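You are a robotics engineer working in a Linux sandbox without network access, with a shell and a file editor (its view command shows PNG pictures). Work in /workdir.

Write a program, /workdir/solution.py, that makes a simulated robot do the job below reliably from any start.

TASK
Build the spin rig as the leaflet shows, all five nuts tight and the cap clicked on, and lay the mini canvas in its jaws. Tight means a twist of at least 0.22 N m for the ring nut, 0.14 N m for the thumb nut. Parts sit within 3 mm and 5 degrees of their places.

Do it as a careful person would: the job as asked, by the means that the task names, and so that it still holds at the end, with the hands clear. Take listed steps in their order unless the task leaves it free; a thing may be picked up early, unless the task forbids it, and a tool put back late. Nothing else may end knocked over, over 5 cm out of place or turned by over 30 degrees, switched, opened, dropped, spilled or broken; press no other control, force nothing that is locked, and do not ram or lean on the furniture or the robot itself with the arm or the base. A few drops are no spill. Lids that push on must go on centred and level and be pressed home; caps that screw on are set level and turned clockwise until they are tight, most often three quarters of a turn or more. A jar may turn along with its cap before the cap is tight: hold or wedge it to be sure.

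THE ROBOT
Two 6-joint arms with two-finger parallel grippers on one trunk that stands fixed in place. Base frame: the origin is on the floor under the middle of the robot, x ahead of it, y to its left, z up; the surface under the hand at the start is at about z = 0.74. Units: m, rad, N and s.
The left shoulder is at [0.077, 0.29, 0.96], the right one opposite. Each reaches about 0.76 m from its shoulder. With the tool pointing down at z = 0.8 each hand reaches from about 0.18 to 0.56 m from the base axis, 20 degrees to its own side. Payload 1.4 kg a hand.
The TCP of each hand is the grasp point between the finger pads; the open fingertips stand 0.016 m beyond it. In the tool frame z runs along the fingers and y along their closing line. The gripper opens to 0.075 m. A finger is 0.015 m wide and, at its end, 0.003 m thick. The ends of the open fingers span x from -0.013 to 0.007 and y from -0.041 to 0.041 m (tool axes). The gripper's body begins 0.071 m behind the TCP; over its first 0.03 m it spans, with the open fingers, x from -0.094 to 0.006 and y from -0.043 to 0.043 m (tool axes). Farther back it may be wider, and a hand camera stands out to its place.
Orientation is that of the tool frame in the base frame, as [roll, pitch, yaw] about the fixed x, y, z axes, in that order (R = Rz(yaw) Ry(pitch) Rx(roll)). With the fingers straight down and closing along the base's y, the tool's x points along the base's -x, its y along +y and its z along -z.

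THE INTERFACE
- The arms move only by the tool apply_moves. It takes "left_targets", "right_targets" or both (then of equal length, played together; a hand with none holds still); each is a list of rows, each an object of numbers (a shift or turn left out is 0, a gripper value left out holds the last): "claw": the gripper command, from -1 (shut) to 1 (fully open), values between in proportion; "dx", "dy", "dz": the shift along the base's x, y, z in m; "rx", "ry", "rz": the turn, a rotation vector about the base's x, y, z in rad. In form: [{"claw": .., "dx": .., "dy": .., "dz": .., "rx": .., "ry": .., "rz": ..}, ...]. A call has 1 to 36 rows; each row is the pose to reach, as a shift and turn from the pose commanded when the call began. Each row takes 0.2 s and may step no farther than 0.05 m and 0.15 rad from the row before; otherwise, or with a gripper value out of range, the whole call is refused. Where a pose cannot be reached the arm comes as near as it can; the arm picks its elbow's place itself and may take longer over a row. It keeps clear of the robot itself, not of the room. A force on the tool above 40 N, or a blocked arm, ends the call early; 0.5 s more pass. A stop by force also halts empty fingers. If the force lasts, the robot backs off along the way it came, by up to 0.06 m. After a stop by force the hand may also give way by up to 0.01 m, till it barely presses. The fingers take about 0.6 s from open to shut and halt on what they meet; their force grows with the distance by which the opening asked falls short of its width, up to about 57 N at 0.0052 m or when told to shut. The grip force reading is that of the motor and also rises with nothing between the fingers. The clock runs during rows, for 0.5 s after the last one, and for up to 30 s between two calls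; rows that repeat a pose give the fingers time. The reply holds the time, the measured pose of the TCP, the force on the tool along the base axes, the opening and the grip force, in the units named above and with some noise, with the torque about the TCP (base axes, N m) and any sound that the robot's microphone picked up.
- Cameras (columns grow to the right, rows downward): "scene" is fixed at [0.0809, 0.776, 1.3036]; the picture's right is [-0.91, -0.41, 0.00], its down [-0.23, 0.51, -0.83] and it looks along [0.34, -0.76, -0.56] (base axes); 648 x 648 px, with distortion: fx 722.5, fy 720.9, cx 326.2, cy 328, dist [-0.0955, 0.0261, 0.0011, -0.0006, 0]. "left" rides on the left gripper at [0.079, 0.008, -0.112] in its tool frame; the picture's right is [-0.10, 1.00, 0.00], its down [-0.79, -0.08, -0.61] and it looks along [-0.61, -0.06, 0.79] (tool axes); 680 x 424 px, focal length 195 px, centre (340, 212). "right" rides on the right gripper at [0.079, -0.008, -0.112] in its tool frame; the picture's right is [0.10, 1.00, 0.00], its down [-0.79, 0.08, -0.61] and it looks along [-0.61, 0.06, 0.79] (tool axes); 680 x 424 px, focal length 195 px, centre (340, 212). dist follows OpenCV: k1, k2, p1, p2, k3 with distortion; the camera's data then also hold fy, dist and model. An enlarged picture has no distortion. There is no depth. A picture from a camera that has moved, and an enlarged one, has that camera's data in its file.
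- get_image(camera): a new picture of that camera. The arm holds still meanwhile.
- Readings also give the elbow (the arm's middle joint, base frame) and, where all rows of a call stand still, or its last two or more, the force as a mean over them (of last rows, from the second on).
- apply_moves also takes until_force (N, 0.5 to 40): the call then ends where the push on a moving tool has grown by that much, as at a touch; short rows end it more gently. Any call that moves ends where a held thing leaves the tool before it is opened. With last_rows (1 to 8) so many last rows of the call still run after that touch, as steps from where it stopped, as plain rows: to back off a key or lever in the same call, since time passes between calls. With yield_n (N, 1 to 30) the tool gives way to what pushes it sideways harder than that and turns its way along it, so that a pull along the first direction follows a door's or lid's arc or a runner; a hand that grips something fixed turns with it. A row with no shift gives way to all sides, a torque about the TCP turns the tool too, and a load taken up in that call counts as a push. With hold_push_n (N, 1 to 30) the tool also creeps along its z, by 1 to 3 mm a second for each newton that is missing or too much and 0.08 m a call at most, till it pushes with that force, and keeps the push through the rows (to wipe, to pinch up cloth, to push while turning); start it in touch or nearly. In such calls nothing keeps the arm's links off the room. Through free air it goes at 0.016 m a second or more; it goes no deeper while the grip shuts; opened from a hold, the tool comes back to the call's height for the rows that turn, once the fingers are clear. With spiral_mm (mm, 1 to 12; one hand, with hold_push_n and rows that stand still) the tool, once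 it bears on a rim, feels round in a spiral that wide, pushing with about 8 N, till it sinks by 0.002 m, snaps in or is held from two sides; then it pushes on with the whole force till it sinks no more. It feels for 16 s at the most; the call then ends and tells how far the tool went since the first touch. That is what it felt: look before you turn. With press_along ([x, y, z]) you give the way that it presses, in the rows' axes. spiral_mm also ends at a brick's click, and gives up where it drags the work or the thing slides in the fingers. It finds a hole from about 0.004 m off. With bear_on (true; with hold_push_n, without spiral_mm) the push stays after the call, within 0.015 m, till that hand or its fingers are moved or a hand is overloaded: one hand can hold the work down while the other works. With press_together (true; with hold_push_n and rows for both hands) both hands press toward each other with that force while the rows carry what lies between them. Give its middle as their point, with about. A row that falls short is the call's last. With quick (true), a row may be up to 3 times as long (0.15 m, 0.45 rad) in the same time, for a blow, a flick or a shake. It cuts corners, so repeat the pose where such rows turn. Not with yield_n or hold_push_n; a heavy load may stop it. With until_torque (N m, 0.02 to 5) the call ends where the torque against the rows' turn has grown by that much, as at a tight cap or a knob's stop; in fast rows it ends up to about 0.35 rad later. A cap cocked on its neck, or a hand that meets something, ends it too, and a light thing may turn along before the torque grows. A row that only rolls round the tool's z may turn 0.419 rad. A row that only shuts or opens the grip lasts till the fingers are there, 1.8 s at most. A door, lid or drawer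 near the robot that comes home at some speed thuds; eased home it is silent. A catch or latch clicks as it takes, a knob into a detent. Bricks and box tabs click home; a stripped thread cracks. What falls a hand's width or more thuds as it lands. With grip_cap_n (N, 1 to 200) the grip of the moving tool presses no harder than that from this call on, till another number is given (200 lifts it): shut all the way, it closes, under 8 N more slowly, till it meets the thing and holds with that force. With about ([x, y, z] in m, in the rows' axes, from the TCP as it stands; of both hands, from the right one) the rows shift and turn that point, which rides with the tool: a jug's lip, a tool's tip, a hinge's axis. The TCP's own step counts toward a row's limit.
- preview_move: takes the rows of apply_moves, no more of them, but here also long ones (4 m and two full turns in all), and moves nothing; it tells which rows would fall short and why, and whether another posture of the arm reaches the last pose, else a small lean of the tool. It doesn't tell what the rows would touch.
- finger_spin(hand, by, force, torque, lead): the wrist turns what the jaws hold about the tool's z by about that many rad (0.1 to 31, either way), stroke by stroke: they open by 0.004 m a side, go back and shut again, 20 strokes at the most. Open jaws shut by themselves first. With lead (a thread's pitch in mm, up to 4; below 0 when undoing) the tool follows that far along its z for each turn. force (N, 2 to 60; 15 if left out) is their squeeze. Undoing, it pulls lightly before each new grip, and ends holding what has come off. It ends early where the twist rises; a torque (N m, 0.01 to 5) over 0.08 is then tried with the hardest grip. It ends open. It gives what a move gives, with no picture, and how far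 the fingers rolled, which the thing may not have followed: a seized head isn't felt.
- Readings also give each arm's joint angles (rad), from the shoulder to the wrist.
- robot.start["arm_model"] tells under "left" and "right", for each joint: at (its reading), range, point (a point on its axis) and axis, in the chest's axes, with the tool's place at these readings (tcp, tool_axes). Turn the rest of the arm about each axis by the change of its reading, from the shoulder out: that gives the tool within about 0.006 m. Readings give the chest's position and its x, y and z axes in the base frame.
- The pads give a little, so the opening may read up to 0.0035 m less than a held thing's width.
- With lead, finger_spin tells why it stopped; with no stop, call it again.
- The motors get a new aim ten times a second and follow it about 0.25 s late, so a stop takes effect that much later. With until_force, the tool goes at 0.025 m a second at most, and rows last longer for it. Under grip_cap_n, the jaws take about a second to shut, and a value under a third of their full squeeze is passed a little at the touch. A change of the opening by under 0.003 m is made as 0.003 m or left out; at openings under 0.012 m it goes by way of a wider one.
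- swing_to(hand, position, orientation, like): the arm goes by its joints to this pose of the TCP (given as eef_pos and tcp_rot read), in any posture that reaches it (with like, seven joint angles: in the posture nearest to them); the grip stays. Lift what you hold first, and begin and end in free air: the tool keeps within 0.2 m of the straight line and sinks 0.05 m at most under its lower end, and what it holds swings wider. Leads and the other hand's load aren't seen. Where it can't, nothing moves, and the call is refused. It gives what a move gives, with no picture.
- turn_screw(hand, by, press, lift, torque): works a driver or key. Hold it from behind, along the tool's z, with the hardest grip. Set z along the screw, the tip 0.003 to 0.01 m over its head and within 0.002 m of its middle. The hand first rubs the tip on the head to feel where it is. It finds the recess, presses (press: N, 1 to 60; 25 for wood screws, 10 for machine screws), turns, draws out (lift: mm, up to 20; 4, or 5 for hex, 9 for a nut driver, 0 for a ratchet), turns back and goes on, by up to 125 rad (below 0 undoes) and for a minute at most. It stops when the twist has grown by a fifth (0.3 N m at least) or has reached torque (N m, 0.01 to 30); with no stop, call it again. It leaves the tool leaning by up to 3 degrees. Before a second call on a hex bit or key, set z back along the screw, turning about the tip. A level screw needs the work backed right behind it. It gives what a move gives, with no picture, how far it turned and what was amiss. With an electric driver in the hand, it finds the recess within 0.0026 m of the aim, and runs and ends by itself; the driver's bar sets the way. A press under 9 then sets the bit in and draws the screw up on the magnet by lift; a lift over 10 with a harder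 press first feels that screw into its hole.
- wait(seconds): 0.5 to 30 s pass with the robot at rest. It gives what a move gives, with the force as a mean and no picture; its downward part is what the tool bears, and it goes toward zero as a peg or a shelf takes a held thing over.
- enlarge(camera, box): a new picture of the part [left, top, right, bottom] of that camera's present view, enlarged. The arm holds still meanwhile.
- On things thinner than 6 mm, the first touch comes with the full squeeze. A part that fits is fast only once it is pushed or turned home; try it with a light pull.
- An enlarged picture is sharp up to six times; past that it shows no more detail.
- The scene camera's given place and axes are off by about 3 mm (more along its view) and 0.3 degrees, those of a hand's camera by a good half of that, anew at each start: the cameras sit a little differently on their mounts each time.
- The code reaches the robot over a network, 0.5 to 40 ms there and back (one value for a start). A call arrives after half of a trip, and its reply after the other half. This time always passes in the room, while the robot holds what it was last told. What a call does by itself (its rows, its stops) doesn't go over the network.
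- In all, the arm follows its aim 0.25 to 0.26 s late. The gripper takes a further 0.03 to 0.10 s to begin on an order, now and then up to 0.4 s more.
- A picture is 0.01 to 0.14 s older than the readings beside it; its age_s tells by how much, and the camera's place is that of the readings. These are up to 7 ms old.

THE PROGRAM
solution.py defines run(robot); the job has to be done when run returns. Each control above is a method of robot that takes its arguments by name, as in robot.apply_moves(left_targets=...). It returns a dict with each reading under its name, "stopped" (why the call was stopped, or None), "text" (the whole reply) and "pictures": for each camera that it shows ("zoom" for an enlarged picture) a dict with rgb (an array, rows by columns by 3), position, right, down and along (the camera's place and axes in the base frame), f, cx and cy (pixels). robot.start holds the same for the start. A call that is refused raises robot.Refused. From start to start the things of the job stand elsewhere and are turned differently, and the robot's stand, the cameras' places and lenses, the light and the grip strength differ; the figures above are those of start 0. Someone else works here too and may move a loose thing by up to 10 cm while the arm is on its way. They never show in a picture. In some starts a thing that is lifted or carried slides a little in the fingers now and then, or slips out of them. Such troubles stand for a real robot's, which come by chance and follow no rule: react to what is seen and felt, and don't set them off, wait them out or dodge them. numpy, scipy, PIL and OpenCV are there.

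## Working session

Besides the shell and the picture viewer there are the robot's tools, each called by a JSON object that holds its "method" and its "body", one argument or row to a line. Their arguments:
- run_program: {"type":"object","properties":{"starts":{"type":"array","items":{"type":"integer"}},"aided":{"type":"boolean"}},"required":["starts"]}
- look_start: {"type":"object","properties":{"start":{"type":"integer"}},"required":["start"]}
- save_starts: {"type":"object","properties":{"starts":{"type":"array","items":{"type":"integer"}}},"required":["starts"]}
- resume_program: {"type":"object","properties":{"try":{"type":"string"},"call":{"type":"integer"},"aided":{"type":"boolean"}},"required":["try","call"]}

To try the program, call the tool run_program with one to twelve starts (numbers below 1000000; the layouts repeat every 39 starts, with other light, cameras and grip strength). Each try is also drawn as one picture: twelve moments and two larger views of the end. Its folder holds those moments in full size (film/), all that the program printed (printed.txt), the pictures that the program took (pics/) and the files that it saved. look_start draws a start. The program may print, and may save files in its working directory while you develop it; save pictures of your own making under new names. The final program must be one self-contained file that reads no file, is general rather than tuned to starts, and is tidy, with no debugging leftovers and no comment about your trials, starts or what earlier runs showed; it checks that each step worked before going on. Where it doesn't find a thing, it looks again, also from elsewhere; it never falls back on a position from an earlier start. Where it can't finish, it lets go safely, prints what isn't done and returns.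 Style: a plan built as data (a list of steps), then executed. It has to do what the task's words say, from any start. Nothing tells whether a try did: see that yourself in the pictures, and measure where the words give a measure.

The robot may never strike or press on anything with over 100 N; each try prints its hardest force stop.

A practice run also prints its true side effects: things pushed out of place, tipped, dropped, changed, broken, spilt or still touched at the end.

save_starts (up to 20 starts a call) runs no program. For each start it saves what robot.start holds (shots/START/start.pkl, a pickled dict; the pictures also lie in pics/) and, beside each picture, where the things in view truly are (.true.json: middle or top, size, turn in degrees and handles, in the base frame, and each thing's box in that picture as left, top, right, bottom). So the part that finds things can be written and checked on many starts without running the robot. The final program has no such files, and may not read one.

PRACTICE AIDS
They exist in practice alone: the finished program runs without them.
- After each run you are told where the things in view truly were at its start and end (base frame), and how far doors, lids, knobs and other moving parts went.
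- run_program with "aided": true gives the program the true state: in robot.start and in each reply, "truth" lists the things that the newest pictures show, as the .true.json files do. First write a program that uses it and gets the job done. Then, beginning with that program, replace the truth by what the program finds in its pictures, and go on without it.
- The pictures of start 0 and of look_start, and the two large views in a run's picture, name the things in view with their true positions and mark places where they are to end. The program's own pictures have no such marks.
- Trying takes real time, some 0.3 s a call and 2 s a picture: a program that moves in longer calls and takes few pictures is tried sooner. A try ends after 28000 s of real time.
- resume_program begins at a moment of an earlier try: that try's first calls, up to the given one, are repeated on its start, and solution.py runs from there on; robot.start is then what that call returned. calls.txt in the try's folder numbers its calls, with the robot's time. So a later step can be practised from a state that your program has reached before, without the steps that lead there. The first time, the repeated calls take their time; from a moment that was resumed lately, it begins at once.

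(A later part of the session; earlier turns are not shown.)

```bash
cd /workdir && cat src/h_world.py src/i_find.py
```

```text
# ---------------------------------------------------------------- the scene as it is known

ROUNDS = ((1, 4), (1, 3), (0, 3), (0, 2), (0, 2))
SEEN, WELL_SEEN = 0.5, 0.75
FEW_POINTS = 30
Sighting = namedtuple('Sighting', 'terms slopes cov fit support count')


def shape_doubt(term):
    """How far a fit may be off because edges are blurred and the shape is not quite true, mostly along the line of sight."""
    along = np.r_[term.frame[:3, 3], 0, 0, 0] * (0.001 + 0.04 * MM / term.shape.ball[1])
    return np.diag(doubts(0.06, 0.06, 0.1, 0.1) ** 2) + np.outer(along, along)


class Thing(Body):
    def __init__(self, belief, kind):
        super().__init__(belief, kind.shape, None, np.eye(4), np.zeros(6))
        self.kind, self.known, self.fitted, self.tight = kind, False, kind is BASE, False

    def found(self, frame):
        """Takes it to lie about there, on the table or on what it came on."""
        self.put(None, frame, self.kind.doubts_at(frame, 5))
        self.known = True

    def lose(self):
        """Keeps where it was last seen as the place to search from."""
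        self.put(None, self.frame(), np.zeros(6))
        self.known, self.fitted, self.tight = False, self.kind is BASE, False

    def rides_on(self, carrier):
        return self.parent is carrier or (isinstance(self.parent, Thing) and self.parent.rides_on(carrier))

    @contextmanager
    def turned(self, angle):
        """For a while, supposes it turned about its own axis."""
        local, self.local = self.local, self.local @ upright(0, 0, 0, angle)
        yield
        self.local = local

    def middle(self):
        return carry(self.frame(), self.shape.ball[0])


class World:
    """Both arms and all things, and the means to check them against pictures."""

    def __init__(self, robot):
        self.robot, self.belief, self.rng = robot, Belief(), np.random.default_rng(0)
        self.arms = [Arm(robot, side, self.belief) for side in SHOULDERS]
        self.arms[0].partner, self.arms[1].partner = self.arms[::-1]
        self.things = [Thing(self.belief, kind) for kind in KIT + FURNITURE for _ in range(kind.count)]
        self.gauges = {kind.shape: Gauge(self.belief, kind.shape) for kind in KIT + FURNITURE}
        self.spared = []

    @contextmanager
    def sparing(self, shape, frame):
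        """For a while, supposes this room to be taken."""
        self.spared.append((shape, frame, 0.0))
        yield
        self.spared.pop()

    def all(self, kind):
        return [thing for thing in self.things if thing.kind is kind]

    def one(self, kind):
        return self.all(kind)[0]

    def rotor(self):
        hub = self.one(HUB)
        return [thing for thing in self.things if thing.fitted and (thing is hub or thing.rides_on(hub))]

    def loosen_rotor(self, yaw, tilt=0.2):
        """Allows for the hub having turned and rocked by about so many degrees, with all that is on it."""
        if self.one(HUB).fitted:
            self.one(HUB).doubt(doubts(0.3 * tilt, 0.2 * tilt, tilt, yaw))
        if self.one(UPPER_BAR).fitted:
            self.one(UPPER_BAR).doubt(doubts(0.03, 0, 0.02, 0.2))

    def settle_rotor(self):
        """Takes the rotor to stand level on its bearing, as it does when no hand bears on it."""
        hub, base = self.one(HUB), self.one(BASE)
        if hub.fitted:
            hub.put(base, base.frame() @ upright(0, 0, HUB_SEAT * MM, yaw_of(hub.local)), doubts(0.4, 0.2, 0.4, 3))

    def robot_solids(self, arm):
        """The shapes of an arm but for its camera, with their poses."""
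        frames, tool = link_frames(arm.side, arm.joints()), arm.frame()
        solids = [(shape, frames[link]) for link, shape in ARM_LINKS.items()] + [(PALM, tool)]
        return solids + [(shapes[sign], finger.frame()) for sign, finger in arm.fingers.items()
                         for shapes in (FINGERS, FINGER_ROOTS)]

    def blockers(self, arm, but=()):
        """All that may hide something from this arm's camera, but for the bodies named."""
        other, back = arm.partner, inverse(arm.camera.frame())
        own = [body.shape for body in but if body.parent is arm]
        solids = [(shape, frame, 1.0 * MM) for shape, frame in self.robot_solids(arm)[2:] if shape not in own]
        solids += [(shape, frame, 6 * MM) for shape, frame in self.robot_solids(other) + [(CAMERA_STALK, other.frame()), (PLATFORM, np.eye(4))]]
        solids += [(thing.shape, thing.frame(), -0.2 * MM if thing.kind in (BOARD, RISER, BASE) else 0.3 * MM)
                   for thing in self.things if thing.known and thing not in but]
        return [(shape, back @ frame, margin) for shape, frame, margin in solids]

    def sight(self, arm, views, bodies, rounds=ROUNDS, draws=700):
        """Fits bodies to pictures that this arm has just taken, without yet believing the outcome."""
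        back, blockers = inverse(arm.camera.frame()), self.blockers(arm, bodies)
        terms, slopes = [], []
        for body in bodies:
            frame, slope = back @ body.frame(), self.belief.slopes(arm.camera, body)
            if body.shape in self.gauges:
                slope[:3, self.gauges[body.shape].slot] = frame[:3, 3:]
                frame[:3, 3] *= 1 + self.gauges[body.shape].share
            near = [item for item in blockers if may_cover(body.shape, frame, *item[:2])]
            terms += [Term(view, body.shape, frame, near) for view in views]
            slopes += [slope] * len(views)
        slopes = np.vstack(slopes)
        cov = slopes @ self.belief.cov @ slopes.T + block_diag(*[
            np.tile(shape_doubt(term), (len(views), len(views))) for term in terms[::len(views)]])
        fit = fit_edges(terms, cov, rounds, search_all(terms, cov, len(views), self.rng, draws) if draws else None)
        counts = fit.counts.reshape(len(bodies), -1).sum(axis=1)
        support = (fit.support * fit.counts).reshape(len(bodies), -1).sum(axis=1) / np.maximum(counts, 1)
        return Sighting(terms, slopes, cov, fit, dict(zip(bodies, support)), dict(zip(bodies, counts)))

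    def believe(self, sighting, least=SEEN, but=()):
        """Takes in the fits of those bodies that were well seen, and tells which these are."""
        seen = [body for body, support in sighting.support.items() if support > least and sighting.count[body] >= 12 and body not in but]
        sound = np.repeat([body in seen for body in sighting.support], len(sighting.terms) // len(sighting.support))
        self.belief.absorb(sighting.slopes, sighting.cov, block_diag(*sighting.fit.information * sound[:, None, None]),
                           (sighting.fit.pull * sound[:, None]).ravel())
        return seen

    def doubtful(self, sighting, things):
        """Those of the things that were in sight but did not fit well."""
        return [thing for thing in things if sighting.count[thing] >= FEW_POINTS and sighting.support[thing] < WELL_SEEN]

    def refit(self, arm, view, thing, frames, sigma):
        """Fits a thing afresh from each of some poses, the likeliest first, and believes the best. Tells how well that fits."""
        trials = []
        for frame in frames:
            thing.put(thing.parent, frame, sigma)
            sighting = self.sight(arm, [view], [thing])
            support = sighting.support[thing] * min(sighting.count[thing] / FEW_POINTS, 1)
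            trials.append((support + 0.1 * (not trials), support, frame, sighting))
            if support > 0.9:
                break
        _, support, frame, sighting = max(trials, key=lambda trial: trial[0])
        thing.put(thing.parent, frame, sigma)
        self.believe(sighting)
        LOG('  REFIT', thing.kind.name, np.round([trial[1] for trial in trials], 2).tolist(), gap(thing.frame(), frames[0]) * ([1000] * 3 + [57.3] * 3))
        return support
# ---------------------------------------------------------------- finding things anywhere on the table

WHOLE_TABLE = ((0.08, -0.66), (0.98, 0.72))
Guess = namedtuple('Guess', 'merit kind frame')


class Shot:
    """A picture with the pose of its camera and what stood in its way."""

    def __init__(self, world, arm, view):
        self.arm, self.stance, self.view, self.camera = arm, arm.stance(), view, arm.camera.frame()
        self.blockers = world.blockers(arm, [world.one(BOARD)])

    @cached_property
    def open_sight(self):
        """For each pixel, whether it can show the table."""
        rows, columns = np.mgrid[2:self.view.height:4, 2:self.view.width:4]
        rays = self.view.rays(np.c_[columns.ravel(), rows.ravel()])
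        depth = (self.camera[2, 3] - TABLE_Z) / np.maximum(-rays @ self.camera[2, :3], 0.1)
        free = unhidden(rays * 0.9 * depth[:, None], [item for item in self.blockers if item[0].ball[1] > 0.02])
        free = cv2.erode(free.reshape(rows.shape).astype(np.uint8), np.ones((3, 3), np.uint8), borderValue=0)
        return cv2.resize(free.astype(np.float32), (self.view.width, self.view.height))


class Sweep:
    """Lays pictures onto level planes over the table and slides the outlines of shapes across the edges there."""

    def __init__(self, shots, cell, area=WHOLE_TABLE):
        self.shots, self.cell, self.corner = shots, cell, np.array(area[0])
        self.grid = np.stack(np.meshgrid(*[np.arange(a, b, cell) for a, b in zip(*area)], indexing='ij'), axis=-1)
        self.planes, self.responses = {}, {}

    def plane(self, height):
        """The edges at a height above the table, as the cosine and sine of twice their direction."""
        if height not in self.planes:
            total, weights = np.zeros(self.grid.shape, np.float32), np.full(self.grid.shape[:2], 0.1, np.float32)
            points = np.dstack([self.grid, np.full(self.grid.shape[:2], TABLE_Z + height)]).astype(np.float32)
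            for shot in self.shots:
                back, rise = inverse(shot.camera).astype(np.float32), shot.camera[2, 3] - TABLE_Z - height
                seen = points @ back[:3, :3].T + back[:3, 3]
                view = shot.view.level(int(np.log2(max(self.cell * shot.view.focal / max(rise, 0.05), 1))))
                grain = seen[..., 2] / shot.view.focal * np.sqrt(np.sqrt(np.einsum('ijk,ijk->ij', seen, seen)) / max(rise, 0.01))
                weight = sample(shot.open_sight, shot.view.project(seen)) * (seen[..., 2] > 0.03) / (1 + (grain / self.cell) ** 4)
                flat = sample(view.tone, view.project(seen))
                along_x, along_y = cv2.Sobel(flat, -1, 0, 1, scale=1 / 8), cv2.Sobel(flat, -1, 1, 0, scale=1 / 8)
                xx, yy, xy = (np.einsum('ijk,ijk->ij', a, b) for a, b in ((along_x, along_x), (along_y, along_y), (along_x, along_y)))
                share = weight / (xx + yy + 7.0 ** 2)
                total += np.dstack([(xx - yy) * share, 2 * xy * share])
                weights += weight
            self.planes[height] = total / weights[..., None]
        return self.planes[height]

    def response(self, shape, frame):
        """How well the level edges of a shape, standing so over the origin, are met at each place."""
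        eye = carry(inverse(frame), (0, 0, 0.6))
        points, ways = shape.edges(eye, self.cell)
        keep = ~shape.hides(eye, points, -0.15 * MM) & (np.abs(ways @ frame[2, :3]) < 0.6)
        points, ways = carry(frame, points[keep]), ways[keep] @ frame[:3, :3].T
        double = 2 * np.arctan2(ways[:, 0], -ways[:, 1])
        heights = np.round(points[:, 2] / (2 * self.cell)) * 2 * self.cell
        half = int(np.abs(points[:, :2]).max() / self.cell) + 1
        cells = np.round(points[:, :2] / self.cell).astype(int) + half
        total = np.zeros(self.grid.shape[:2], np.float32)
        for height in np.unique(heights):
            for channel, part in enumerate((np.cos(double), np.sin(double))):
                kernel = np.zeros((2 * half + 1,) * 2, np.float32)
                np.add.at(kernel, tuple(cells[heights == height].T), part[heights == height] / len(points))
                total += cv2.filter2D(self.plane(round(height, 4))[..., channel], -1, kernel, borderType=cv2.BORDER_CONSTANT)
        return total

    def vacant(self, things):
        """Which cells are under none of these things."""
        points = np.dstack([self.grid, np.full(self.grid.shape[:2], TABLE_Z)]).reshape(-1, 3)
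        free = np.ones(len(points), bool)
        for thing in things:
            if not thing.fitted:
                near = np.linalg.norm(points - thing.middle(), axis=1) < thing.shape.ball[1] + 0.06
                level = points[near] + (thing.frame()[2, 3] + 0.003 - TABLE_Z) * UP
                free[near] &= thing.shape.distance(carry(inverse(thing.frame()), level)) > 0.004
        return free.reshape(self.grid.shape[:2])

    def best_responses(self, kind, rest):
        """For each cell the best response of a thing that lies in this way, and the turn that gives it."""
        key = kind, rest.tobytes()
        if key not in self.responses:
            span = kind.period if abs(rest[2, 2]) > 0.99 else 2 * np.pi
            notch = (2 if kind.large and kind is not STAND else 3.5) * self.cell / kind.shape.ball[1]
            yaws = np.linspace(0, span, max(int(span / notch), 1), endpoint=False)
            best, best_yaw = np.full(self.grid.shape[:2], -1, np.float32), np.zeros(self.grid.shape[:2], np.float32)
            for yaw in yaws[np.cos(yaws) > 0.8] if kind is STAND else yaws:
                response = self.response(kind.shape, upright(0, 0, 0, yaw) @ rest)
                best_yaw[response > best] = yaw
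                best = np.maximum(best, response)
            self.responses[key] = best, best_yaw
        return self.responses[key]

    def guesses(self, kind, rest, count, vacant):
        """The likeliest places of a thing that lies on the table in this way."""
        best, best_yaw = self.best_responses(kind, rest)
        if kind is STAND:
            vacant = vacant & (self.grid[..., 0] > 0.45) & (np.abs(self.grid[..., 1]) < 0.33)
        else:
            vacant = vacant & (np.linalg.norm(np.abs(self.grid) - SHOULDERS['left'][:2], axis=2) < 0.77)
        found, best = [], best * vacant
        for _ in range(count):
            cell = np.unravel_index(best.argmax(), best.shape)
            found.append(Guess(best[cell], kind, upright(*self.grid[cell], TABLE_Z, best_yaw[cell]) @ rest))
            best[np.sum((self.grid - self.grid[cell]) ** 2, axis=2) < min(0.8 * kind.shape.ball[1], 0.04) ** 2] = -1
        return [guess for guess in found if guess.merit > 0.06]


def tint(shots, shape, frame):
    """The colour of a thing against the table round it: its red, its blue and its brightness, as logarithms."""
    skin = shape.skin(max(shape.ball[1] / 12, 1.5 * MM))
    around = np.linspace(0, 2 * np.pi, 24)
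    around = carry(frame, shape.ball[0]) * (1, 1, 0) + np.c_[np.cos(around), np.sin(around), 0 * around] * (shape.ball[1] + 0.015) + TABLE_Z * UP
    tints = []
    for shot in shots:
        back = inverse(shot.camera)
        colours = []
        for seen, own in ((carry(back @ frame, skin), -0.3 * MM), (carry(back, around), 0)):
            seen = seen[shot.view.holds(shot.view.project(seen)) & (seen[:, 2] > 0.03)]
            seen = seen[unhidden(seen, [(shape, back @ frame, own)] + shot.blockers)]
            if len(seen) > 5:
                logs = np.log(sample(shot.view.rgb, shot.view.project(seen)[None])[0] + 10.0)
                colours.append(np.median(np.c_[logs[:, 0] - logs[:, 1], logs[:, 2] - logs[:, 1], logs[:, 1]], axis=0))
        if len(colours) == 2:
            tints.append(colours[0] - colours[1])
    return np.median(tints, axis=0) if tints else np.zeros(3)


def polish(shots, guess, sigma, rng):
    """Fits a guess to the pictures that show it best: its pose, the share of its edges that are met, and those pictures."""
    shape, sights = guess.kind.shape, []
    for shot in shots:
        frame = inverse(shot.camera) @ guess.frame
        if frame[2, 3] > 0.05 and (shape.ball[1] > 0.1 or shot.view.holds(shot.view.project(frame[:3, 3]))):
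            term = Term(shot.view, shape, frame, [item for item in shot.blockers if may_cover(shape, frame, *item[:2])])
            sights.append((len(visible_edges(term)[0]), term, shot))
    sights = [sight for sight in sorted(sights, key=lambda sight: -sight[0])[:3] if sight[0] >= 14]
    if not sights:
        return guess.frame, 0.0, []
    _, terms, shots = zip(*sights)
    slopes = np.vstack([block_diag(shot.camera[:3, :3].T, shot.camera[:3, :3].T) for shot in shots])
    cov = slopes * sigma ** 2 @ slopes.T + np.diag(np.tile(doubts(0.9, 0.9, 0.15, 0.15) ** 2, len(terms)))
    start = None
    if shape.ball[1] > 0.07 or sigma[3] > 5 * DEG:
        start = cov[:, :6] @ np.linalg.solve(cov[:6, :6], search_edges(terms[0], cov[:6, :6], rng, 400))
    fit = fit_edges(terms, cov, ((0, 4), (0, 3), (0, 2), (0, 2)), start)
    change = sigma ** 2 * (slopes.T @ np.linalg.solve(cov, fit.steps.ravel()))
    return nudged(guess.frame, change), fit.support @ fit.counts / max(fit.counts.sum(), 1), shots


def colour_misfit(colour, tints):
    """How badly the tints of a thing go with the colour that it should have."""
    red, blue, bright = tints
    excess = {'any': [0], 'grey': [0.08 - blue, red - 0.05], 'white': [0.03 - blue, -0.5 * bright],
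              'dark': [0.5 * (bright + 0.35), -blue, red - 0.15], 'blue': [0.25 - blue], 'red': [0.3 - red, -0.3 - blue],
              'yellow': [blue + 0.1, red - 0.35, 0.3 * (-0.7 - bright)], 'bronze': [0.08 - red, blue + 0.03, red - 0.5]}[colour]
    return 1.5 * np.sum(np.maximum(excess, 0))


def overlap(a, frame_a, b, frame_b):
    """Whether two shapes cannot both be there."""
    if length(carry(frame_a, a.ball[0]) - carry(frame_b, b.ball[0])) > a.ball[1] + b.ball[1]:
        return False
    if a.ball[1] > b.ball[1]:
        return overlap(b, frame_b, a, frame_a)
    points = carry(frame_a, a.skin(0.004))
    shadow = points * (1, 1, 0) + (TABLE_Z + 0.003) * UP
    return any(np.mean(b.distance(carry(inverse(frame_b), spots)) < 0.001) > 0.25 for spots in (points, shadow))


def candidates(sweep, kind, rests, vacant, rng):
    """Guesses of where things of a kind lie, each fitted to the pictures and rated anew."""
    for rest in rests:
        for guess in sweep.guesses(kind, rest, kind.count + 6, vacant):
            starts, sigma = [guess.frame], kind.doubts_at(guess.frame, 5)
            if kind is STAND:
                starts, sigma = [guess.frame @ pose((0, y, 0)) for y in (-0.1, 0, 0.1)], np.array([0.012, 0.04, 0, 0, 0, 0.05])
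            for start in starts:
                frame, support, shots = polish(sweep.shots, guess._replace(frame=start), sigma, rng)
                yield Guess(support + 0.4 * guess.merit - colour_misfit(kind.colour, tint(shots, kind.shape, frame)), kind, frame)


def share_out(things, guesses, least):
    """Gives things one place each, so that the merits of their guesses add up to the most."""
    places = []
    for guess in sorted(guesses, key=lambda guess: -guess.merit):
        rivals = next((rivals for rivals in places if overlap(guess.kind.shape, guess.frame, rivals[0].kind.shape, rivals[0].frame)), None)
        if rivals:
            rivals.append(guess)
        else:
            places.append([guess])
    offers = [[next((guess for guess in rivals if guess.kind is thing.kind), Guess(least, None, None)) for rivals in places] for thing in things]
    merits = np.reshape([guess.merit for row in offers for guess in row], (len(things), len(places)))
    for row, column in zip(*linear_sum_assignment(merits, maximize=True)):
        if offers[row][column].kind:
            things[row].found(offers[row][column].frame)


def census(world, shots, wanted, area=WHOLE_TABLE, fallen=False, least=0.75):
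    """Looks in the shots for the wanted things, the large ones first, and takes the likeliest places for theirs."""
    for cell, large in ((0.006, True), (0.002, False)):
        sweep, guesses = Sweep(shots, cell, area), True
        while guesses:
            missing = [thing for thing in wanted if not thing.known and thing.kind.large == large]
            there = [thing for thing in world.things if thing.known and thing.kind is not BOARD]
            vacant = sweep.vacant(there)
            guesses = [guess for kind in dict.fromkeys(thing.kind for thing in missing)
                       for guess in candidates(sweep, kind, kind.usual + kind.fallen * fallen, vacant, world.rng)
                       if guess.merit > least and not any(overlap(kind.shape, guess.frame, other.shape, other.frame()) for other in there)]
            share_out(missing, guesses, least)


def find_supports(world, shots):
    """Finds the board by the washers that lie on it, and takes the riser to be under the canvas."""
    board, riser, canvas = world.one(BOARD), world.one(RISER), world.one(CANVAS)
    if canvas.known and not riser.known:
        riser.found(upright(*canvas.frame()[:2, 3]))
    places = np.array([thing.middle()[:2] for thing in world.things if thing.known and thing.kind.on_rib(thing.frame())])
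    if not board.known and len(places):
        sweep = Sweep(shots, 0.003, (places.min(axis=0) - 0.2, places.max(axis=0) + 0.2))
        near = np.linalg.norm(sweep.grid - np.median(places, axis=0), axis=2) < 0.09

        def rating(guess):
            on_board = carry(inverse(guess.frame), np.c_[places, np.zeros(len(places))])
            return guess.merit + 0.2 * np.sum((np.abs(on_board[:, :1] - RIBS * MM).min(axis=1) < 0.014) & (np.abs(on_board[:, 1]) < 0.025))
        board.found(max(candidates(sweep, BOARD, BOARD.usual, near, world.rng), key=rating).frame)
```

```bash
cd /workdir && cat src/j_move.py src/k_look.py
```

```text
# ---------------------------------------------------------------- moving without touching anything

AMPLE = 0.04
FINGER_GAP = 0.006
STANDOFF = 0.05
PARK = {'left': hand_pose((0.24, 0.47, 0.98), 0.5), 'right': hand_pose((0.24, -0.47, 0.98), -0.5)}
TRUNK = [(PLATFORM, np.eye(4), 0.002), (PEDESTALS, np.eye(4), 0.0)]
Mover = namedtuple('Mover', 'shape frames spacing margin')


def hand_movers(frames, tools, opening):
    """The solids of an arm in many postures, with how finely they are checked and how much room they want."""
    movers = [Mover(ARM_LINKS[link], frames[:, link], 0.025, 0.008) for link in (2, 3)]
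    movers += [Mover(PALM, tools, 0.012, 0.003), Mover(CAMERA_STALK, tools, 0.012, 0.006)]
    for sign in FINGERS:
        fingers = tools @ pose((0, sign * opening / 2, 0))
        movers += [Mover(FINGERS[sign], fingers, 0.004, 0.0), Mover(FINGER_ROOTS[sign], fingers, 0.012, 0.003)]
    return movers


def arm_solids(world, arm):
    return [(shape, frame, 0.012) for shape, frame in world.robot_solids(arm) + [(CAMERA_STALK, arm.frame())]]


def obstacles(world, arm, but=()):
    """All that this arm must keep clear of, but for the things named, what it holds, and an idle arm, which can make way."""
    solids = [(thing.shape, thing.frame(), 0.008 if thing.kind is STAND else 0.0) for thing in world.things
              if thing.known and thing not in but and not thing.rides_on(arm)]
    return solids + TRUNK + world.spared + (arm_solids(world, arm.partner) if arm.partner.grasp else [])


def room(movers, solids, floor=True, caution=1.0):
    """For each posture the least room, beyond this share of the margins, between the movers and the solids or the table."""
    least = np.full(len(movers[0].frames), AMPLE)
    middles = np.array([carry(frame, shape.ball[0]) for shape, frame, _ in solids])
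    radii = np.array([shape.ball[1] + margin for shape, _, margin in solids])
    for shape, frames, spacing, margin in movers:
        points, (middle, radius), margin = shape.skin(spacing), shape.ball, caution * margin
        if floor:
            least = np.minimum(least, (frames[:, 2, :3] @ points.T).min(axis=1) + frames[:, 2, 3] - TABLE_Z - margin)
        centres = frames[:, :3, :3] @ middle + frames[:, :3, 3]
        apart = np.linalg.norm(centres[:, None] - middles, axis=2) - radii - radius - margin
        for index in np.flatnonzero((apart < least[:, None]).any(axis=0)):
            solid, frame, extra = solids[index]
            back, extra = inverse(frame), caution * extra
            near = (solid.distance(carry(back, centres)) - radius - margin - extra < least) & (least > -0.002)
            if near.any():
                local = back @ frames[near]
                spots = points @ local[:, :3, :3].transpose(0, 2, 1) + local[:, None, :3, 3]
                close = np.linalg.norm(spots - solid.ball[0], axis=2) < solid.ball[1] + AMPLE
                distances = np.full(close.shape, np.inf)
                distances[close] = solid.distance(spots[close])
                least[near] = np.minimum(least[near], distances.min(axis=1) - margin - extra)
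    return least


def hand_room(arm, joints, opening, solids):
    """The room that an arm has in many postures. The robot shuns its trunk by the motors' angles, so these count too."""
    read = link_frames(arm.side, joints - arm.twist(joints))
    return np.minimum(room(hand_movers(link_frames(arm.side, joints), arm.tool_at(joints), opening), solids, True, arm.caution),
                      room(hand_movers(read, read[:, 6], opening), TRUNK, False))


def room_on_way(world, arm, joints):
    solids = obstacles(world, arm) + arm_solids(world, arm.partner)
    least = hand_room(arm, joints, arm.opening, solids)
    if arm.held:
        least = np.minimum(least, room([Mover(arm.held.shape, arm.tool_at(joints) @ arm.held.local, 0.006, 0.0)], solids))
    return least


def finger_room(world, arm):
    return room([Mover(finger.shape, finger.frame()[None], 0.004, 0.0) for finger in arm.fingers.values()], obstacles(world, arm))[0]


def stride(arm, start, end):
    """How many full rows lie between two postures."""
    tools = tool_frame(arm.side, np.linspace(start, end, 5))
    steps = np.array([gap(b, a) for a, b in zip(tools, tools[1:])])
    return 4 * max(np.linalg.norm(steps[:, :3], axis=1).max() / ROW_SHIFT, np.linalg.norm(steps[:, 3:], axis=1).max() / ROW_TURN)


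def eased(count):
    """Shares of a way in count steps that start and end gently."""
    even = np.linspace(0, 1, count + 1)[1:]
    return 0.5 * even + 0.25 * (1 - np.cos(np.pi * even))


def route(world, arm, goal):
    """Postures between which the arm can go straight, by its joints, from where it is to goal."""
    ends = np.array([arm.joints(), goal])
    wanted = np.minimum(0.015, 0.8 * room_on_way(world, arm, ends) - 0.001)
    tools = arm.tool_at(ends)
    for attempt in range(200):
        vias = []
        if attempt:
            level = max(tools[:, 2, 3]) + world.rng.uniform(0, min(0.02 * attempt, 0.16))
            asides = world.rng.normal(0, 0.0004 * attempt * (attempt % 2), (2, 3)) * (1, 1, 0)
            vias = np.array([arm.joints_for(shifted(tool, aside + (level - tool[2, 3]) * UP)) for tool, aside in zip(tools, asides)])
            wander = world.rng.normal(0, max(attempt - 12, 0) * 0.005, 6)
            vias = list(arm.in_range([vias[0], vias.mean(axis=0) + wander, vias[1]] if attempt > 12 else vias))
        corners = [ends[0]] + vias + [goal]
        way = np.vstack([np.linspace(a, b, int(3 * stride(arm, a, b)) + 2) for a, b in zip(corners, corners[1:])])
        from_ends = np.linalg.norm(arm.tool_at(way)[:, None, :3, 3] - tools[:, :3, 3], axis=2)
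        rise = np.interp(attempt, (30, 150), (0.2, 0.03))
        if (room_on_way(world, arm, way) >= np.minimum((wanted + rise * from_ends).min(axis=1), 0.015)).all():
            return corners
    raise NoRoom('no free way for the %s arm' % arm.side)


def checked(arm, done):
    """Raises Trouble unless a move ran to its end with its load still in the fingers."""
    if arm.held and arm.opening < arm.grasp.width - 0.005:
        thing, arm.held, arm.grasp = arm.held, None, None
        thing.lose()
        raise Dropped('the %s slipped out of the fingers' % thing.kind.name)
    if not done:
        raise Trouble('the %s arm was stopped on its way' % arm.side)


def travel(world, arm, goal):
    """Takes the arm to these joint angles through free air."""
    if np.abs(goal - arm.joints()).max() > 0.004:
        corners = route(world, arm, goal)
        path = [a + np.outer(eased(int(1.5 * stride(arm, a, b)) + 2), b - a) for a, b in zip(corners, corners[1:])]
        checked(arm, arm.follow(np.vstack(path)))
        if arm.held:
            arm.held.doubt(doubts(0.3, 0.3, 0.7, 0.3))


def line_to(arm, tool, pace):
    """Joint angles for a straight move of the tool, at most pace far a row."""
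    start = arm.frame()
    step = gap(tool, start)
    count = int(1.3 * max(length(step[:3]) / pace, length(step[3:]) / (8 * pace))) + 1
    return arm.joints_for(np.array([nudged(start, share * step) for share in eased(count)]))


def glide(arm, tool, pace=0.015, **options):
    """Takes the tool straight to this pose."""
    checked(arm, arm.follow(line_to(arm, tool, pace), **options))


def backed(tools, distance):
    return tools @ pose((0, 0, -distance))


def raised(tools, distance):
    return pose(distance * UP) @ tools


def draw_away(world, arm, lift):
    """Lifts the hand, edging away from what stands close and out from under what hangs over its load."""
    def way(aside):
        far = length(aside) > 0.02
        corners = [0 * UP] + [0.008 * UP, aside + 0.008 * UP] * far + [aside + lift * UP]
        shifts = [a + share * (b - a) for a, b in zip(corners, corners[1:]) for share in eased(int(length(b - a) / 0.009) + 2)]
        return arm.joints_for(np.array([shifted(arm.frame(), shift) for shift in shifts]))

    def merit(aside):
        rooms = np.minimum(room_on_way(world, arm, way(aside)), 0.01)
        return rooms.mean() + 3 * min(rooms[2:].min(), 0) - 0.04 * length(aside) + min(arm.leeway(way(aside)).min() - 0.02, 0)
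    ring = np.array([(np.cos(a), np.sin(a), 0) for a in np.arange(8) * np.pi / 4])
    aside = max([0 * UP, *(0.018 * ring)], key=merit)
    if room_on_way(world, arm, way(aside))[2:].min() < 0.001:
        aside = max([aside, *(0.045 * ring), *(0.08 * ring)], key=merit)
    checked(arm, arm.follow(way(aside)))


def open_hand(arm):
    if arm.held:
        arm.held.put(None, arm.held.frame(), doubts(1.5, 1.5, 2, 2))
    arm.held = arm.grasp = None
    if arm.claw == -1:
        arm.open_to(max(arm.opening, 0.014) + 2 * FINGER_GAP)


def let_go(arm):
    """Opens the fingers and draws the hand back."""
    open_hand(arm)
    glide(arm, backed(arm.frame(), STANDOFF))


def back_off(world, arm):
    """Takes a hand into free air: an empty one backward, a full one upward till its load is off the rig's pegs."""
    if arm.held:
        *aside, height = carry(inverse(world.one(BASE).frame()), arm.held.frame()[:3, 3])
        wanted = 0.115 if length(aside) < 0.14 else 0.04
        if height < wanted - 0.005:
            glide(arm, raised(arm.frame(), wanted - height), 0.005, free=False)
    elif arm.grasp or arm.claw == -1 or finger_room(world, arm) < 0.01:
        let_go(arm)


def park(world, arm):
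    travel(world, arm, arm.in_range(arm.joints_for(PARK[arm.side])))
# ---------------------------------------------------------------- looking

# Where the left hand looks from: position, heading, tilt. The right hand's places are mirrored.
VIEWPOINTS = (
    (((0.36, -0.03, 0.93), 0.8, 0), ((0.33, 0.16, 0.93), -1.7, 0), ((0.30, 0.12, 0.98), -0.5, 0),
     ((0.30, 0.30, 0.98), 0, 0), ((0.45, 0.28, 0.97), 0, 0.1), ((0.42, 0.42, 0.97), -0.9, 0.3)),
    (((0.56, 0.28, 1.0), 0, 0.5), ((0.52, 0.48, 0.97), 0.2, 0.3), ((0.33, 0.50, 0.96), 0.3, 0), ((0.50, 0.05, 1.0), -0.2, 0.2)),
    (((0.58, 0.22, 0.97), 1.2, 0.3), ((0.56, 0.46, 0.96), -1.1, 0.2), ((0.27, 0.33, 0.93), 1.6, 0), ((0.30, 0.0, 0.93), -1.2, 0)))
FINGER_BOX = [270, 160, 410, 247]


def box_round(arm, points):
    """The part of the camera's view that shows these points."""
    lens = arm.lens
    pixels = np.clip(lens.project(carry(inverse(arm.camera.frame()), points)), 0, (lens.width, lens.height))
    low, high = pixels.min(axis=0), pixels.max(axis=0)
    size = np.array([lens.width, lens.height]) * np.clip(((high - low) / (lens.width, lens.height)).max(), 1 / 3.4, 1)
    corner = np.clip((low + high - size) / 2, 0, (lens.width, lens.height) - size)
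    return [int(value) for value in (*corner, *(corner + size))]


def close_up(arm, point, radius):
    """An enlarged picture of a ball in the room."""
    return arm.picture(box_round(arm, point + radius * np.vstack([arm.camera.frame()[:3, :2].T, -arm.camera.frame()[:3, :2].T])))


def in_sight(world, arm, view, things, most):
    """Those of the things that this view should show well."""
    back, blockers = inverse(arm.camera.frame()), world.blockers(arm, things)
    counts = {}
    for thing in things:
        frame = back @ thing.frame()
        if thing.kind.large or frame[2, 3] > 0.05 and view.holds(view.project(carry(frame, thing.shape.ball[0])), 8):
            near = [item for item in blockers if may_cover(thing.shape, frame, *item[:2])]
            counts[thing] = len(visible_edges(Term(view, thing.shape, frame, near))[0])
    return [thing for thing in sorted(counts, key=lambda thing: -counts[thing])[:most] if counts[thing] >= 20]


def take_bearings(world, arm, view):
    """Learns from the things in a wide picture where the camera stands, and tells which of them are plainly not there."""
    things = in_sight(world, arm, view, [thing for thing in world.things if thing.known and thing.kind not in (STAND, RISER)
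                                         and not thing.rides_on(arm)], 8)
    if not things:
        return []
    sighting = world.sight(arm, [view], things, draws=1200)
    sure = len(world.believe(sighting, 0.6)) > len(things) / 2
    return [thing for thing in things if sure and sighting.support[thing] < 0.3 and sighting.count[thing] >= FEW_POINTS]


def shoot(world, arm, view):
    take_bearings(world, arm, view)
    return Shot(world, arm, view)


def find_camera(world, arm):
    """Learns how the camera sits on the hand from where it sees the open fingers."""
    world.believe(world.sight(arm, [arm.picture(FINGER_BOX)], list(arm.fingers.values()),
                              ((2, 6), (2, 3), (1, 3), (0, 3), (0, 2)), draws=0))


def find_base(world, arm, view):
    """Finds the base with an arm whose errors are not known yet."""
    base, shot, best = world.one(BASE), Shot(world, arm, view), (0.65, None)
    for guess in Sweep([shot], 0.008).guesses(BASE, np.eye(4), 3, True):
        base.put(None, guess.frame, doubts(20, 0.1, 0.05, 0))
        sighting = world.sight(arm, [shot.view], [base], draws=1500)
        if sighting.count[base] > 40 and sighting.support[base] > best[0]:
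            best = sighting.support[base], guess.frame
    if best[1] is not None:
        base.put(None, best[1], doubts(20, 0.1, 0.05, 0))
        base.known = bool(world.believe(world.sight(arm, [shot.view], [base], draws=1500)))


def look_round(world, arm):
    """The shots that an arm can take where it stands: one, or none while it has nothing to take its bearings from."""
    view = arm.picture()
    if not any(thing.known for thing in world.things):
        find_base(world, arm, view)
    return [shoot(world, arm, view)] if any(thing.known for thing in world.things) else []


def tour(world, viewpoints):
    """Shots of the table from these places, taken by one arm after the other."""
    shots = []
    for arm, sign in zip(world.arms, (1, -1)):
        for (x, y, z), heading, tilt in viewpoints:
            goal = arm.in_range(arm.joints_for(hand_pose((x, sign * y, z), sign * heading, tilt)))
            if room_on_way(world, arm, goal[None])[0] > 0.015:
                travel(world, arm, goal)
                shots += look_round(world, arm)
        park(world, arm)
    return shots


def review(world, shots):
    """The shots with their cameras placed anew by all that has been found since they were taken."""
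    stances, reviewed = [arm.stance() for arm in world.arms], []
    for shot in shots:
        shot.arm.take_stance(*shot.stance)
        reviewed.append(shoot(world, shot.arm, shot.view))
        shot.arm.take_stance(*stances[world.arms.index(shot.arm)])
    return reviewed


def survey(world, needed):
    """Looks over the table, from more and more places, till the needed things are found."""
    shots, wanted = [], [thing for thing in world.things if thing.kind not in (BOARD, RISER)]
    for stage, viewpoints in enumerate(VIEWPOINTS):
        shots += tour(world, viewpoints)
        if not world.one(STAND).known:
            census(world, shots, [thing for thing in wanted if thing.kind.large or thing.kind in (HUB, JAW, SLEEVE)], least=0.85)
            shots = review(world, review(world, shots))
        census(world, shots, wanted)
        if stage and not all(thing.known for thing in needed):
            census(world, shots, wanted, fallen=True, least=0.75 if stage < len(VIEWPOINTS) - 1 else 0.65)
        find_supports(world, shots)
        if all(thing.known for thing in needed):
            return


def find_near(world, arm, views, thing):
    """Looks for a thing round the place where it was, in pictures that the arm has just taken. Tells whether it is there."""
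    place = thing.middle()[:2]
    thing.lose()
    reach = 0.13 + 2 * thing.shape.ball[1]
    census(world, [Shot(world, arm, view) for view in views], [thing], (place - reach, place + reach), least=0.85)
    LOG('NEAR', thing.kind.name, thing.known, (thing.middle()[:2] - place) * 1000)
    return thing.known


def notice_changes(world, arm):
    """Takes bearings, and follows those things in sight that have been moved."""
    view = arm.picture()
    for thing in take_bearings(world, arm, view):
        frame = thing.frame()
        if thing.parent is None and thing.kind in KIT and not find_near(world, arm, [view], thing):
            thing.found(frame)


def find_again(world, arm, thing):
    """Looks for a thing in what the arm sees now, else from all over the table."""
    if not find_near(world, arm, [arm.picture()], thing):
        back_off(world, arm)
        survey(world, [thing])
    if not thing.known:
        raise Trouble('the %s was not found' % thing.kind.name)
```

```bash
cd /workdir && cat src/l_grasp.py src/m_handle.py
```

```text
# ---------------------------------------------------------------- choosing grasps

PAD_POINT = 0.011
FAIR_COST, BEARABLE_COST = 2.5, 4.0
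PITCHES = (0, 10, -10, 20, -20, 30, -30, 38, 45, 51)
DIPS = np.array([0, 4, 8, 12, 17]) * DEG
Choice = namedtuple('Choice', 'cost arm grasp index', defaults=[0])


class Grasp(namedtuple('Grasp', 'tool width force cost dip', defaults=[0.0])):
    """The pose of the tool on a part. Fingers that cannot come in level dip against it, and tilt it by as much when they shut."""

    @property
    def hover(self):
        """How far above its seat the part is let go, for the fingertips to stay free."""
        return max(1.5 * MM - carry(self.tool, FINGERTIP)[:, 2].min(), 0)


def pinches(width, tip, x=0.0, azimuths=(0,), force=40, cost=0.0, pitches=PITCHES):
    """Grasps from above, this many mm wide, with the fingertips reaching down to tip mm over the part's foot."""
    grasps = []
    for azimuth, pitch in itertools.product(azimuths, np.multiply(pitches, DEG)):
        height = tip * MM + 0.005 * np.cos(pitch) + 0.0055 * abs(np.sin(pitch))
        tool = backed(hand_pose((x * MM, 0, height), azimuth * DEG, pitch), PAD_POINT)
        grasps.append(Grasp(tool, width * MM, force, cost + 0.6 * abs(pitch)))
    return grasps


def bar_pinches(places):
    return [grasp for x in places for grasp in pinches(30, 2, x, (0, 180), 55, x / 150)]


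def washer_pinches(width):
    return pinches(width, -2) + pinches(width, 1, cost=0.3)


def dipped(tool, dip):
    """A tool that lies about level, with its fingers turned downward by dip."""
    return nudged(tool, np.r_[0, 0, 0, dip * unit(np.cross(UP, tool[:3, 2]))])


def corner_grips():
    """Grasps of the canvas by the faces of its frame at a corner; those of one dip stand together."""
    return [Grasp(dipped(hand_pose((-0.0635, -0.0635, 0.008), heading * DEG, np.pi / 2) @ upright(0, 0, 0, flip * DEG), dip),
                  0.016, 25, 4 * dip + abs(heading - 45) / 200, dip)
            for dip in DIPS for heading in range(-15, 106, 15) for flip in (-90, 90)]


GRASPS = {
    CANVAS: corner_grips(),
    WASHER: washer_pinches(32), CAGE: washer_pinches(32), WIDE_WASHER: washer_pinches(40),
    BUSH: pinches(14, 20), SLEEVE: pinches(46, 14, force=30), HUB: pinches(21.2, 20),
    LOWER_BAR: bar_pinches((24, 55)), UPPER_BAR: bar_pinches((33, 58)),
    RING_NUT: pinches(36, 2.5), THUMB_NUT: pinches(19.6, 2.5), CAP: pinches(18, 2.5),
    JAW: pinches(22, 11, -21, [180]) + pinches(21.5, 11, -20.75, (90, -90), cost=0.4) + pinches(22, 11, -21, cost=0.7),
}


def spins(kind):
    """The turns about its axis after which a thing offers the same grasps."""
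    step = 15 * DEG if kind is HUB or not kind.period else kind.period
    return np.array([upright(0, 0, 0, yaw) for yaw in np.arange(0, 2 * np.pi - 0.01, step)])


def strain(arm, joints):
    """How awkward postures are; infinite where they cannot be taken."""
    leeway = arm.leeway(joints)
    cost = 0.03 / (np.maximum(leeway, 0) + 0.02) + 0.5 * np.maximum(1.0 - joints[..., 2], 0) + 0.04 * joints[..., 5] ** 2
    return np.where(leeway > 0.03, cost, np.inf)


def rate(arm, stations, opening, solids):
    """The cost of taking the hand to each of many poses; stations holds them and the poses on the way there."""
    joints = arm.joints_for(stations)
    costs, least = strain(arm, joints).max(axis=0), np.full(joints.shape[1], AMPLE)
    for cameras in stations[:3] @ arm.camera.local:
        sight_lines = np.linspace(stations[0, :, :3, 3], cameras[:, :3, 3], 12)
        costs[PLATFORM.distance(sight_lines.reshape(-1, 3)).reshape(12, -1).min(axis=0) < 0.008] += BEARABLE_COST
    for postures in joints:
        open_to = np.isfinite(costs) & (least > 0)
        if open_to.any():
            least[open_to] = np.minimum(least[open_to], hand_room(arm, postures[open_to], opening, solids))
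    return np.where(least > 0, costs + 0.002 / (np.abs(least) + 0.002), np.inf)


def rate_grasps(arm, frames, grasps, solids, lift, hovering=False):
    """For each grasp and each pose of a thing, the cost of holding it there and of lifting it this far."""
    costs = np.full((len(grasps), len(frames)), np.inf)
    for width in {grasp.width for grasp in grasps}:
        rows = [i for i, grasp in enumerate(grasps) if grasp.width == width]
        tools = np.vstack([raised(frames @ grasps[i].tool, hovering * grasps[i].hover) for i in rows])
        stations = np.array([tools, backed(tools, STANDOFF / 2), backed(tools, STANDOFF), raised(tools, lift)])
        costs[rows] = rate(arm, stations, width + 2 * FINGER_GAP, solids).reshape(len(rows), -1)
    return costs


def rate_picks(world, arm, thing, grasps):
    """For each grasp of a thing where it lies the least cost, and the grasp turned as it has to be for that."""
    turns = spins(thing.kind)
    costs = rate_grasps(arm, thing.frame() @ turns, grasps, obstacles(world, arm), STANDOFF)
    tools = thing.frame() @ turns[None] @ np.array([grasp.tool for grasp in grasps])[:, None]
    costs += 0.12 * np.minimum(np.abs(arm.joints_for(backed(tools, STANDOFF)) - arm.joints()).max(axis=2), 1.5)
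    return [Choice(row.min() + grasp.cost, arm, grasp._replace(tool=turns[row.argmin()] @ grasp.tool))
            for grasp, row in zip(grasps, costs)]


def rate_places(world, arm, thing, grasps, goals, lift):
    """For each grasp and each goal of a thing, the cost of setting it down there."""
    flat = goals.reshape(-1, 4, 4)
    costs = rate_grasps(arm, flat, grasps, obstacles(world, arm, [thing]), lift, True)
    loose = obstacles(world, arm, [thing] + [other for other in world.things if other.fitted])
    costs += np.where(room([Mover(thing.shape, flat, 0.006, 0.0)], loose, False) > 0.004, 0, np.inf)
    return costs.reshape((len(grasps),) + goals.shape[:-2])


def best_pick(world, thing, onward, arms):
    """The best way to take a thing; onward tells for each arm what each of its grasps will cost afterwards."""
    choices = []
    for arm in arms:
        useful = np.flatnonzero(np.isfinite(onward[arm]))
        if len(useful):
            picks = rate_picks(world, arm, thing, [GRASPS[thing.kind][i] for i in useful])
            choices += [pick._replace(cost=pick.cost + onward[arm][i], index=i) for i, pick in zip(useful, picks) if pick.cost < np.inf]
    return min(choices, key=lambda choice: choice.cost, default=None)
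# ---------------------------------------------------------------- taking and setting down

PIVOTS = np.array([0, 20, -20, 40, -40, 60, -60, 80, -80]) * DEG
SLIDING = np.array([3 * MM, 0.3 * MM, 3 * MM, 1.5 * DEG, 9 * DEG, 1.5 * DEG])


def spot_of(thing, margin=0.012):
    return thing.middle(), thing.shape.ball[1] + margin


def neighbours(world, thing):
    """What a thing rests on, and may be fitted together with it."""
    return [world.one(BOARD)] if thing.kind.on_rib(thing.frame()) and world.one(BOARD).known else []


def scan_rotor(world, arm):
    """Tries all turns of the rotor on a picture, and takes the one that meets clearly the most edges."""
    hub = world.one(HUB)
    parts = [part for part in world.rotor() if part.kind.period and (part is not hub or len(world.rotor()) == 1)]
    radius = max(part.shape.ball[1] for part in parts)
    view, back = close_up(arm, hub.middle(), radius + 0.03), inverse(arm.camera.frame())
    view = view.level(int(np.log2(max(view.focal * radius / length(carry(back, hub.middle())) / 60, 1))))
    blockers = [item for item in world.blockers(arm, parts) if item[0].ball[1] > 0.021]
    angles, merits = np.arange(0, 360 if len(parts) > 2 else 180) * DEG, []
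    for angle in angles:
        with hub.turned(angle):
            edges = [visible_edges(Term(view, part.shape, back @ part.frame(), blockers), 2.0) for part in parts]
        merits.append(sum(np.sum(view.edginess(pixels[None], normals) - 0.2) for _, pixels, normals in edges if len(pixels)))
    LOG('scan', np.argmax(merits), np.max(merits) - np.median(merits))
    if np.max(merits) > np.median(merits) + 12:
        hub.local = hub.local @ upright(0, 0, 0, angles[np.argmax(merits)])


def watch_rig(world, arm, spot, also=(), rocking=0.2):
    """Fits the rig, and what else is named, to a close-up of a (point, radius) spot.

    Returns the picture and those of the things named that did not fit well.
    """
    for effort, (yaw, tilt) in enumerate(((1.5, rocking), (9, 1.5), (3, 0.5))):
        if effort == 2 and world.rotor():
            world.settle_rotor()
            scan_rotor(world, arm)
        world.loosen_rotor(yaw, tilt)
        view = close_up(arm, *spot)
        shown = in_sight(world, arm, view, [thing for thing in world.things if thing.fitted and thing not in also], 6)
        if not shown and not also:
            return view, []
        sighting = world.sight(arm, [view], list(also) + shown)
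        telling = [thing for thing in shown if thing.kind in BARS + (JAW,)] or shown
        support = np.average([sighting.support[thing] for thing in telling] + [1], weights=[sighting.count[thing] for thing in telling] + [1])
        if support > (0.6, 0.5, 0.35)[effort]:
            doubtful = world.doubtful(sighting, also)
            world.believe(sighting, but=doubtful)
            return view, doubtful
        LOG('  RIG?', effort, support)
    find_again(world, arm, world.one(BASE))
    raise Trouble('the rig was not where it had been')


def servo(arm, target, observe, point, tolerance, tries):
    """Looks and moves till the tool is on the pose that target gives, as judged at a point in the tool's axes."""
    for attempt in range(tries + 1):
        observe()
        miss = carry(target(), point) - carry(arm.frame(), point)
        tilt = length(gap(target(), arm.frame())[3:])
        LOG('  servo', miss * 1000, 'tilt %.1f' % (tilt / DEG))
        if attempt == tries or (length(miss[:2]) < tolerance and abs(miss[2]) < 1.3 * tolerance and tilt < 1.5 * DEG):
            return length(miss)
        glide(arm, target(), 0.008)


def inspect(world, arm, thing):
    """Has a close look at a thing, and finds it again if it is not where it was."""
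    if thing.fitted:
        watch_rig(world, arm, (carry(arm.frame(), (0, 0, 0.02)), 0.08))
        return
    view, frames = close_up(arm, *spot_of(thing, 0.02)), [thing.frame()]
    sighting = world.sight(arm, [view], [thing] + neighbours(world, thing))
    if not world.doubtful(sighting, [thing]):
        world.believe(sighting)
        return
    if thing.kind.on_rib(thing.frame()):
        frames += [upright(*thing.middle()[:2], TABLE_Z, yaw) @ thing.kind.usual[yaw > 0] for yaw in range(7)]
    if world.refit(arm, view, thing, frames, thing.kind.doubts_at(thing.frame(), 4)) < SEEN:
        find_again(world, arm, thing)
        raise Trouble('the %s was not where it had been' % thing.kind.name)


def refit_held(world, arm, view):
    """Finds how the held thing has slid or pivoted in the fingers."""
    pad = arm.frame() @ pose((0, 0, PAD_POINT))
    frames = [pad @ pose(rotation=turn((0, angle, 0))) @ inverse(pad) @ arm.held.frame() for angle in PIVOTS]
    if world.refit(arm, view, arm.held, frames, SLIDING) < 0.8 * SEEN:
        raise Trouble('the %s does not sit well in the fingers' % arm.held.kind.name)


def watch_held(world, arm):
    view = close_up(arm, *spot_of(arm.held))
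    sighting = world.sight(arm, [view], [arm.held])
    if world.doubtful(sighting, [arm.held]):
        refit_held(world, arm, view)
    else:
        world.believe(sighting)


def go_before(world, arm, tool):
    """Takes the hand to this pose, with the other arm out of the way, and looks round."""
    if not arm.partner.grasp:
        park(world, arm.partner)
    travel(world, arm, arm.joints_for(tool))
    notice_changes(world, arm)


def approach(world, thing, choice, onward):
    """Takes a hand to before the thing, and tells which grasp is best now that it has been seen from near."""
    for _ in range(3):
        arm = choice.arm
        LOG('approach', thing.kind.name, arm.side, 'cost %.2f' % choice.cost, choice.index)
        go_before(world, arm, backed(thing.frame() @ choice.grasp.tool, STANDOFF))
        inspect(world, arm, thing)
        choice = best_pick(world, thing, onward, [arm]) or best_pick(world, thing, onward, world.arms)
        if choice is None:
            raise NoRoom('the %s cannot be taken as it lies' % thing.kind.name)
        if choice.arm is arm and length(gap(thing.frame() @ choice.grasp.tool, arm.frame())[3:]) < 0.6:
            break
    return choice


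def close_in(world, arm, thing, target, tolerance):
    """Looks and moves till the open fingers stand round a thing."""
    if servo(arm, target, lambda: inspect(world, arm, thing), (0, 0, PAD_POINT), tolerance, 3) > 0.005:
        raise Trouble('the fingers did not get round the %s' % thing.kind.name)


def reach_round(world, arm, thing, grasp):
    """Brings the open fingers round a thing."""
    def target(distance=0.0):
        return backed(thing.frame() @ grasp.tool, distance)
    arm.open_to(grasp.width + 2 * FINGER_GAP)
    travel(world, arm, arm.joints_for(target(STANDOFF)))
    glide(arm, target(0.022))
    close_in(world, arm, thing, lambda: target(0.022), 0.0025)
    glide(arm, target(), 0.008)
    close_in(world, arm, thing, target, 0.0014)
    arm.grasp = grasp


def shut_on(arm, thing, force):
    arm.shut(force)
    LOG('  shut %.1f of %.1f' % (arm.opening * 1000, arm.grasp.width * 1000))
    if not -0.0045 < arm.opening - arm.grasp.width < 0.001 + 0.04 * arm.grasp.dip:
        raise Trouble('the %s is not between the fingers as it should be' % thing.kind.name)


def grip(world, arm, thing, grasp):
    reach_round(world, arm, thing, grasp)
    shut_on(arm, thing, grasp.force)


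def take_in_hand(arm, thing):
    """Notes that the gripped thing now rides with the hand, squared and centred by the pads."""
    nominal = inverse(dipped(arm.grasp.tool, -arm.grasp.dip))
    step = gap(inverse(arm.frame()) @ thing.frame(), nominal) * (1, 0, 1, 0, 1, 0)
    thing.put(arm, arm.frame() @ nudged(nominal, step), np.array([1 * MM, 0.3 * MM, 0.8 * MM, 2 * DEG, 2 * DEG, 1.5 * DEG]))
    arm.held, thing.fitted = thing, False


def pick(world, thing, choice, onward):
    """Takes a loose thing up, and tells how it was taken."""
    choice = approach(world, thing, choice, onward)
    arm = choice.arm
    grip(world, arm, thing, choice.grasp)
    take_in_hand(arm, thing)
    if thing.kind is CANVAS:
        glide(arm, raised(arm.frame(), 0.03 + 0.19 * choice.grasp.dip), 0.006)
    elif thing.frame()[2, 3] > TABLE_Z + 0.025:
        back_off(world, arm)
    else:
        draw_away(world, arm, STANDOFF)
    watch_held(world, arm)
    LOG('  in hand', gap(thing.local, inverse(arm.grasp.tool)) * ([1000] * 3 + [57.3] * 3))
    return choice


def as_held(arm):
    return arm.grasp._replace(tool=inverse(arm.held.local))
```

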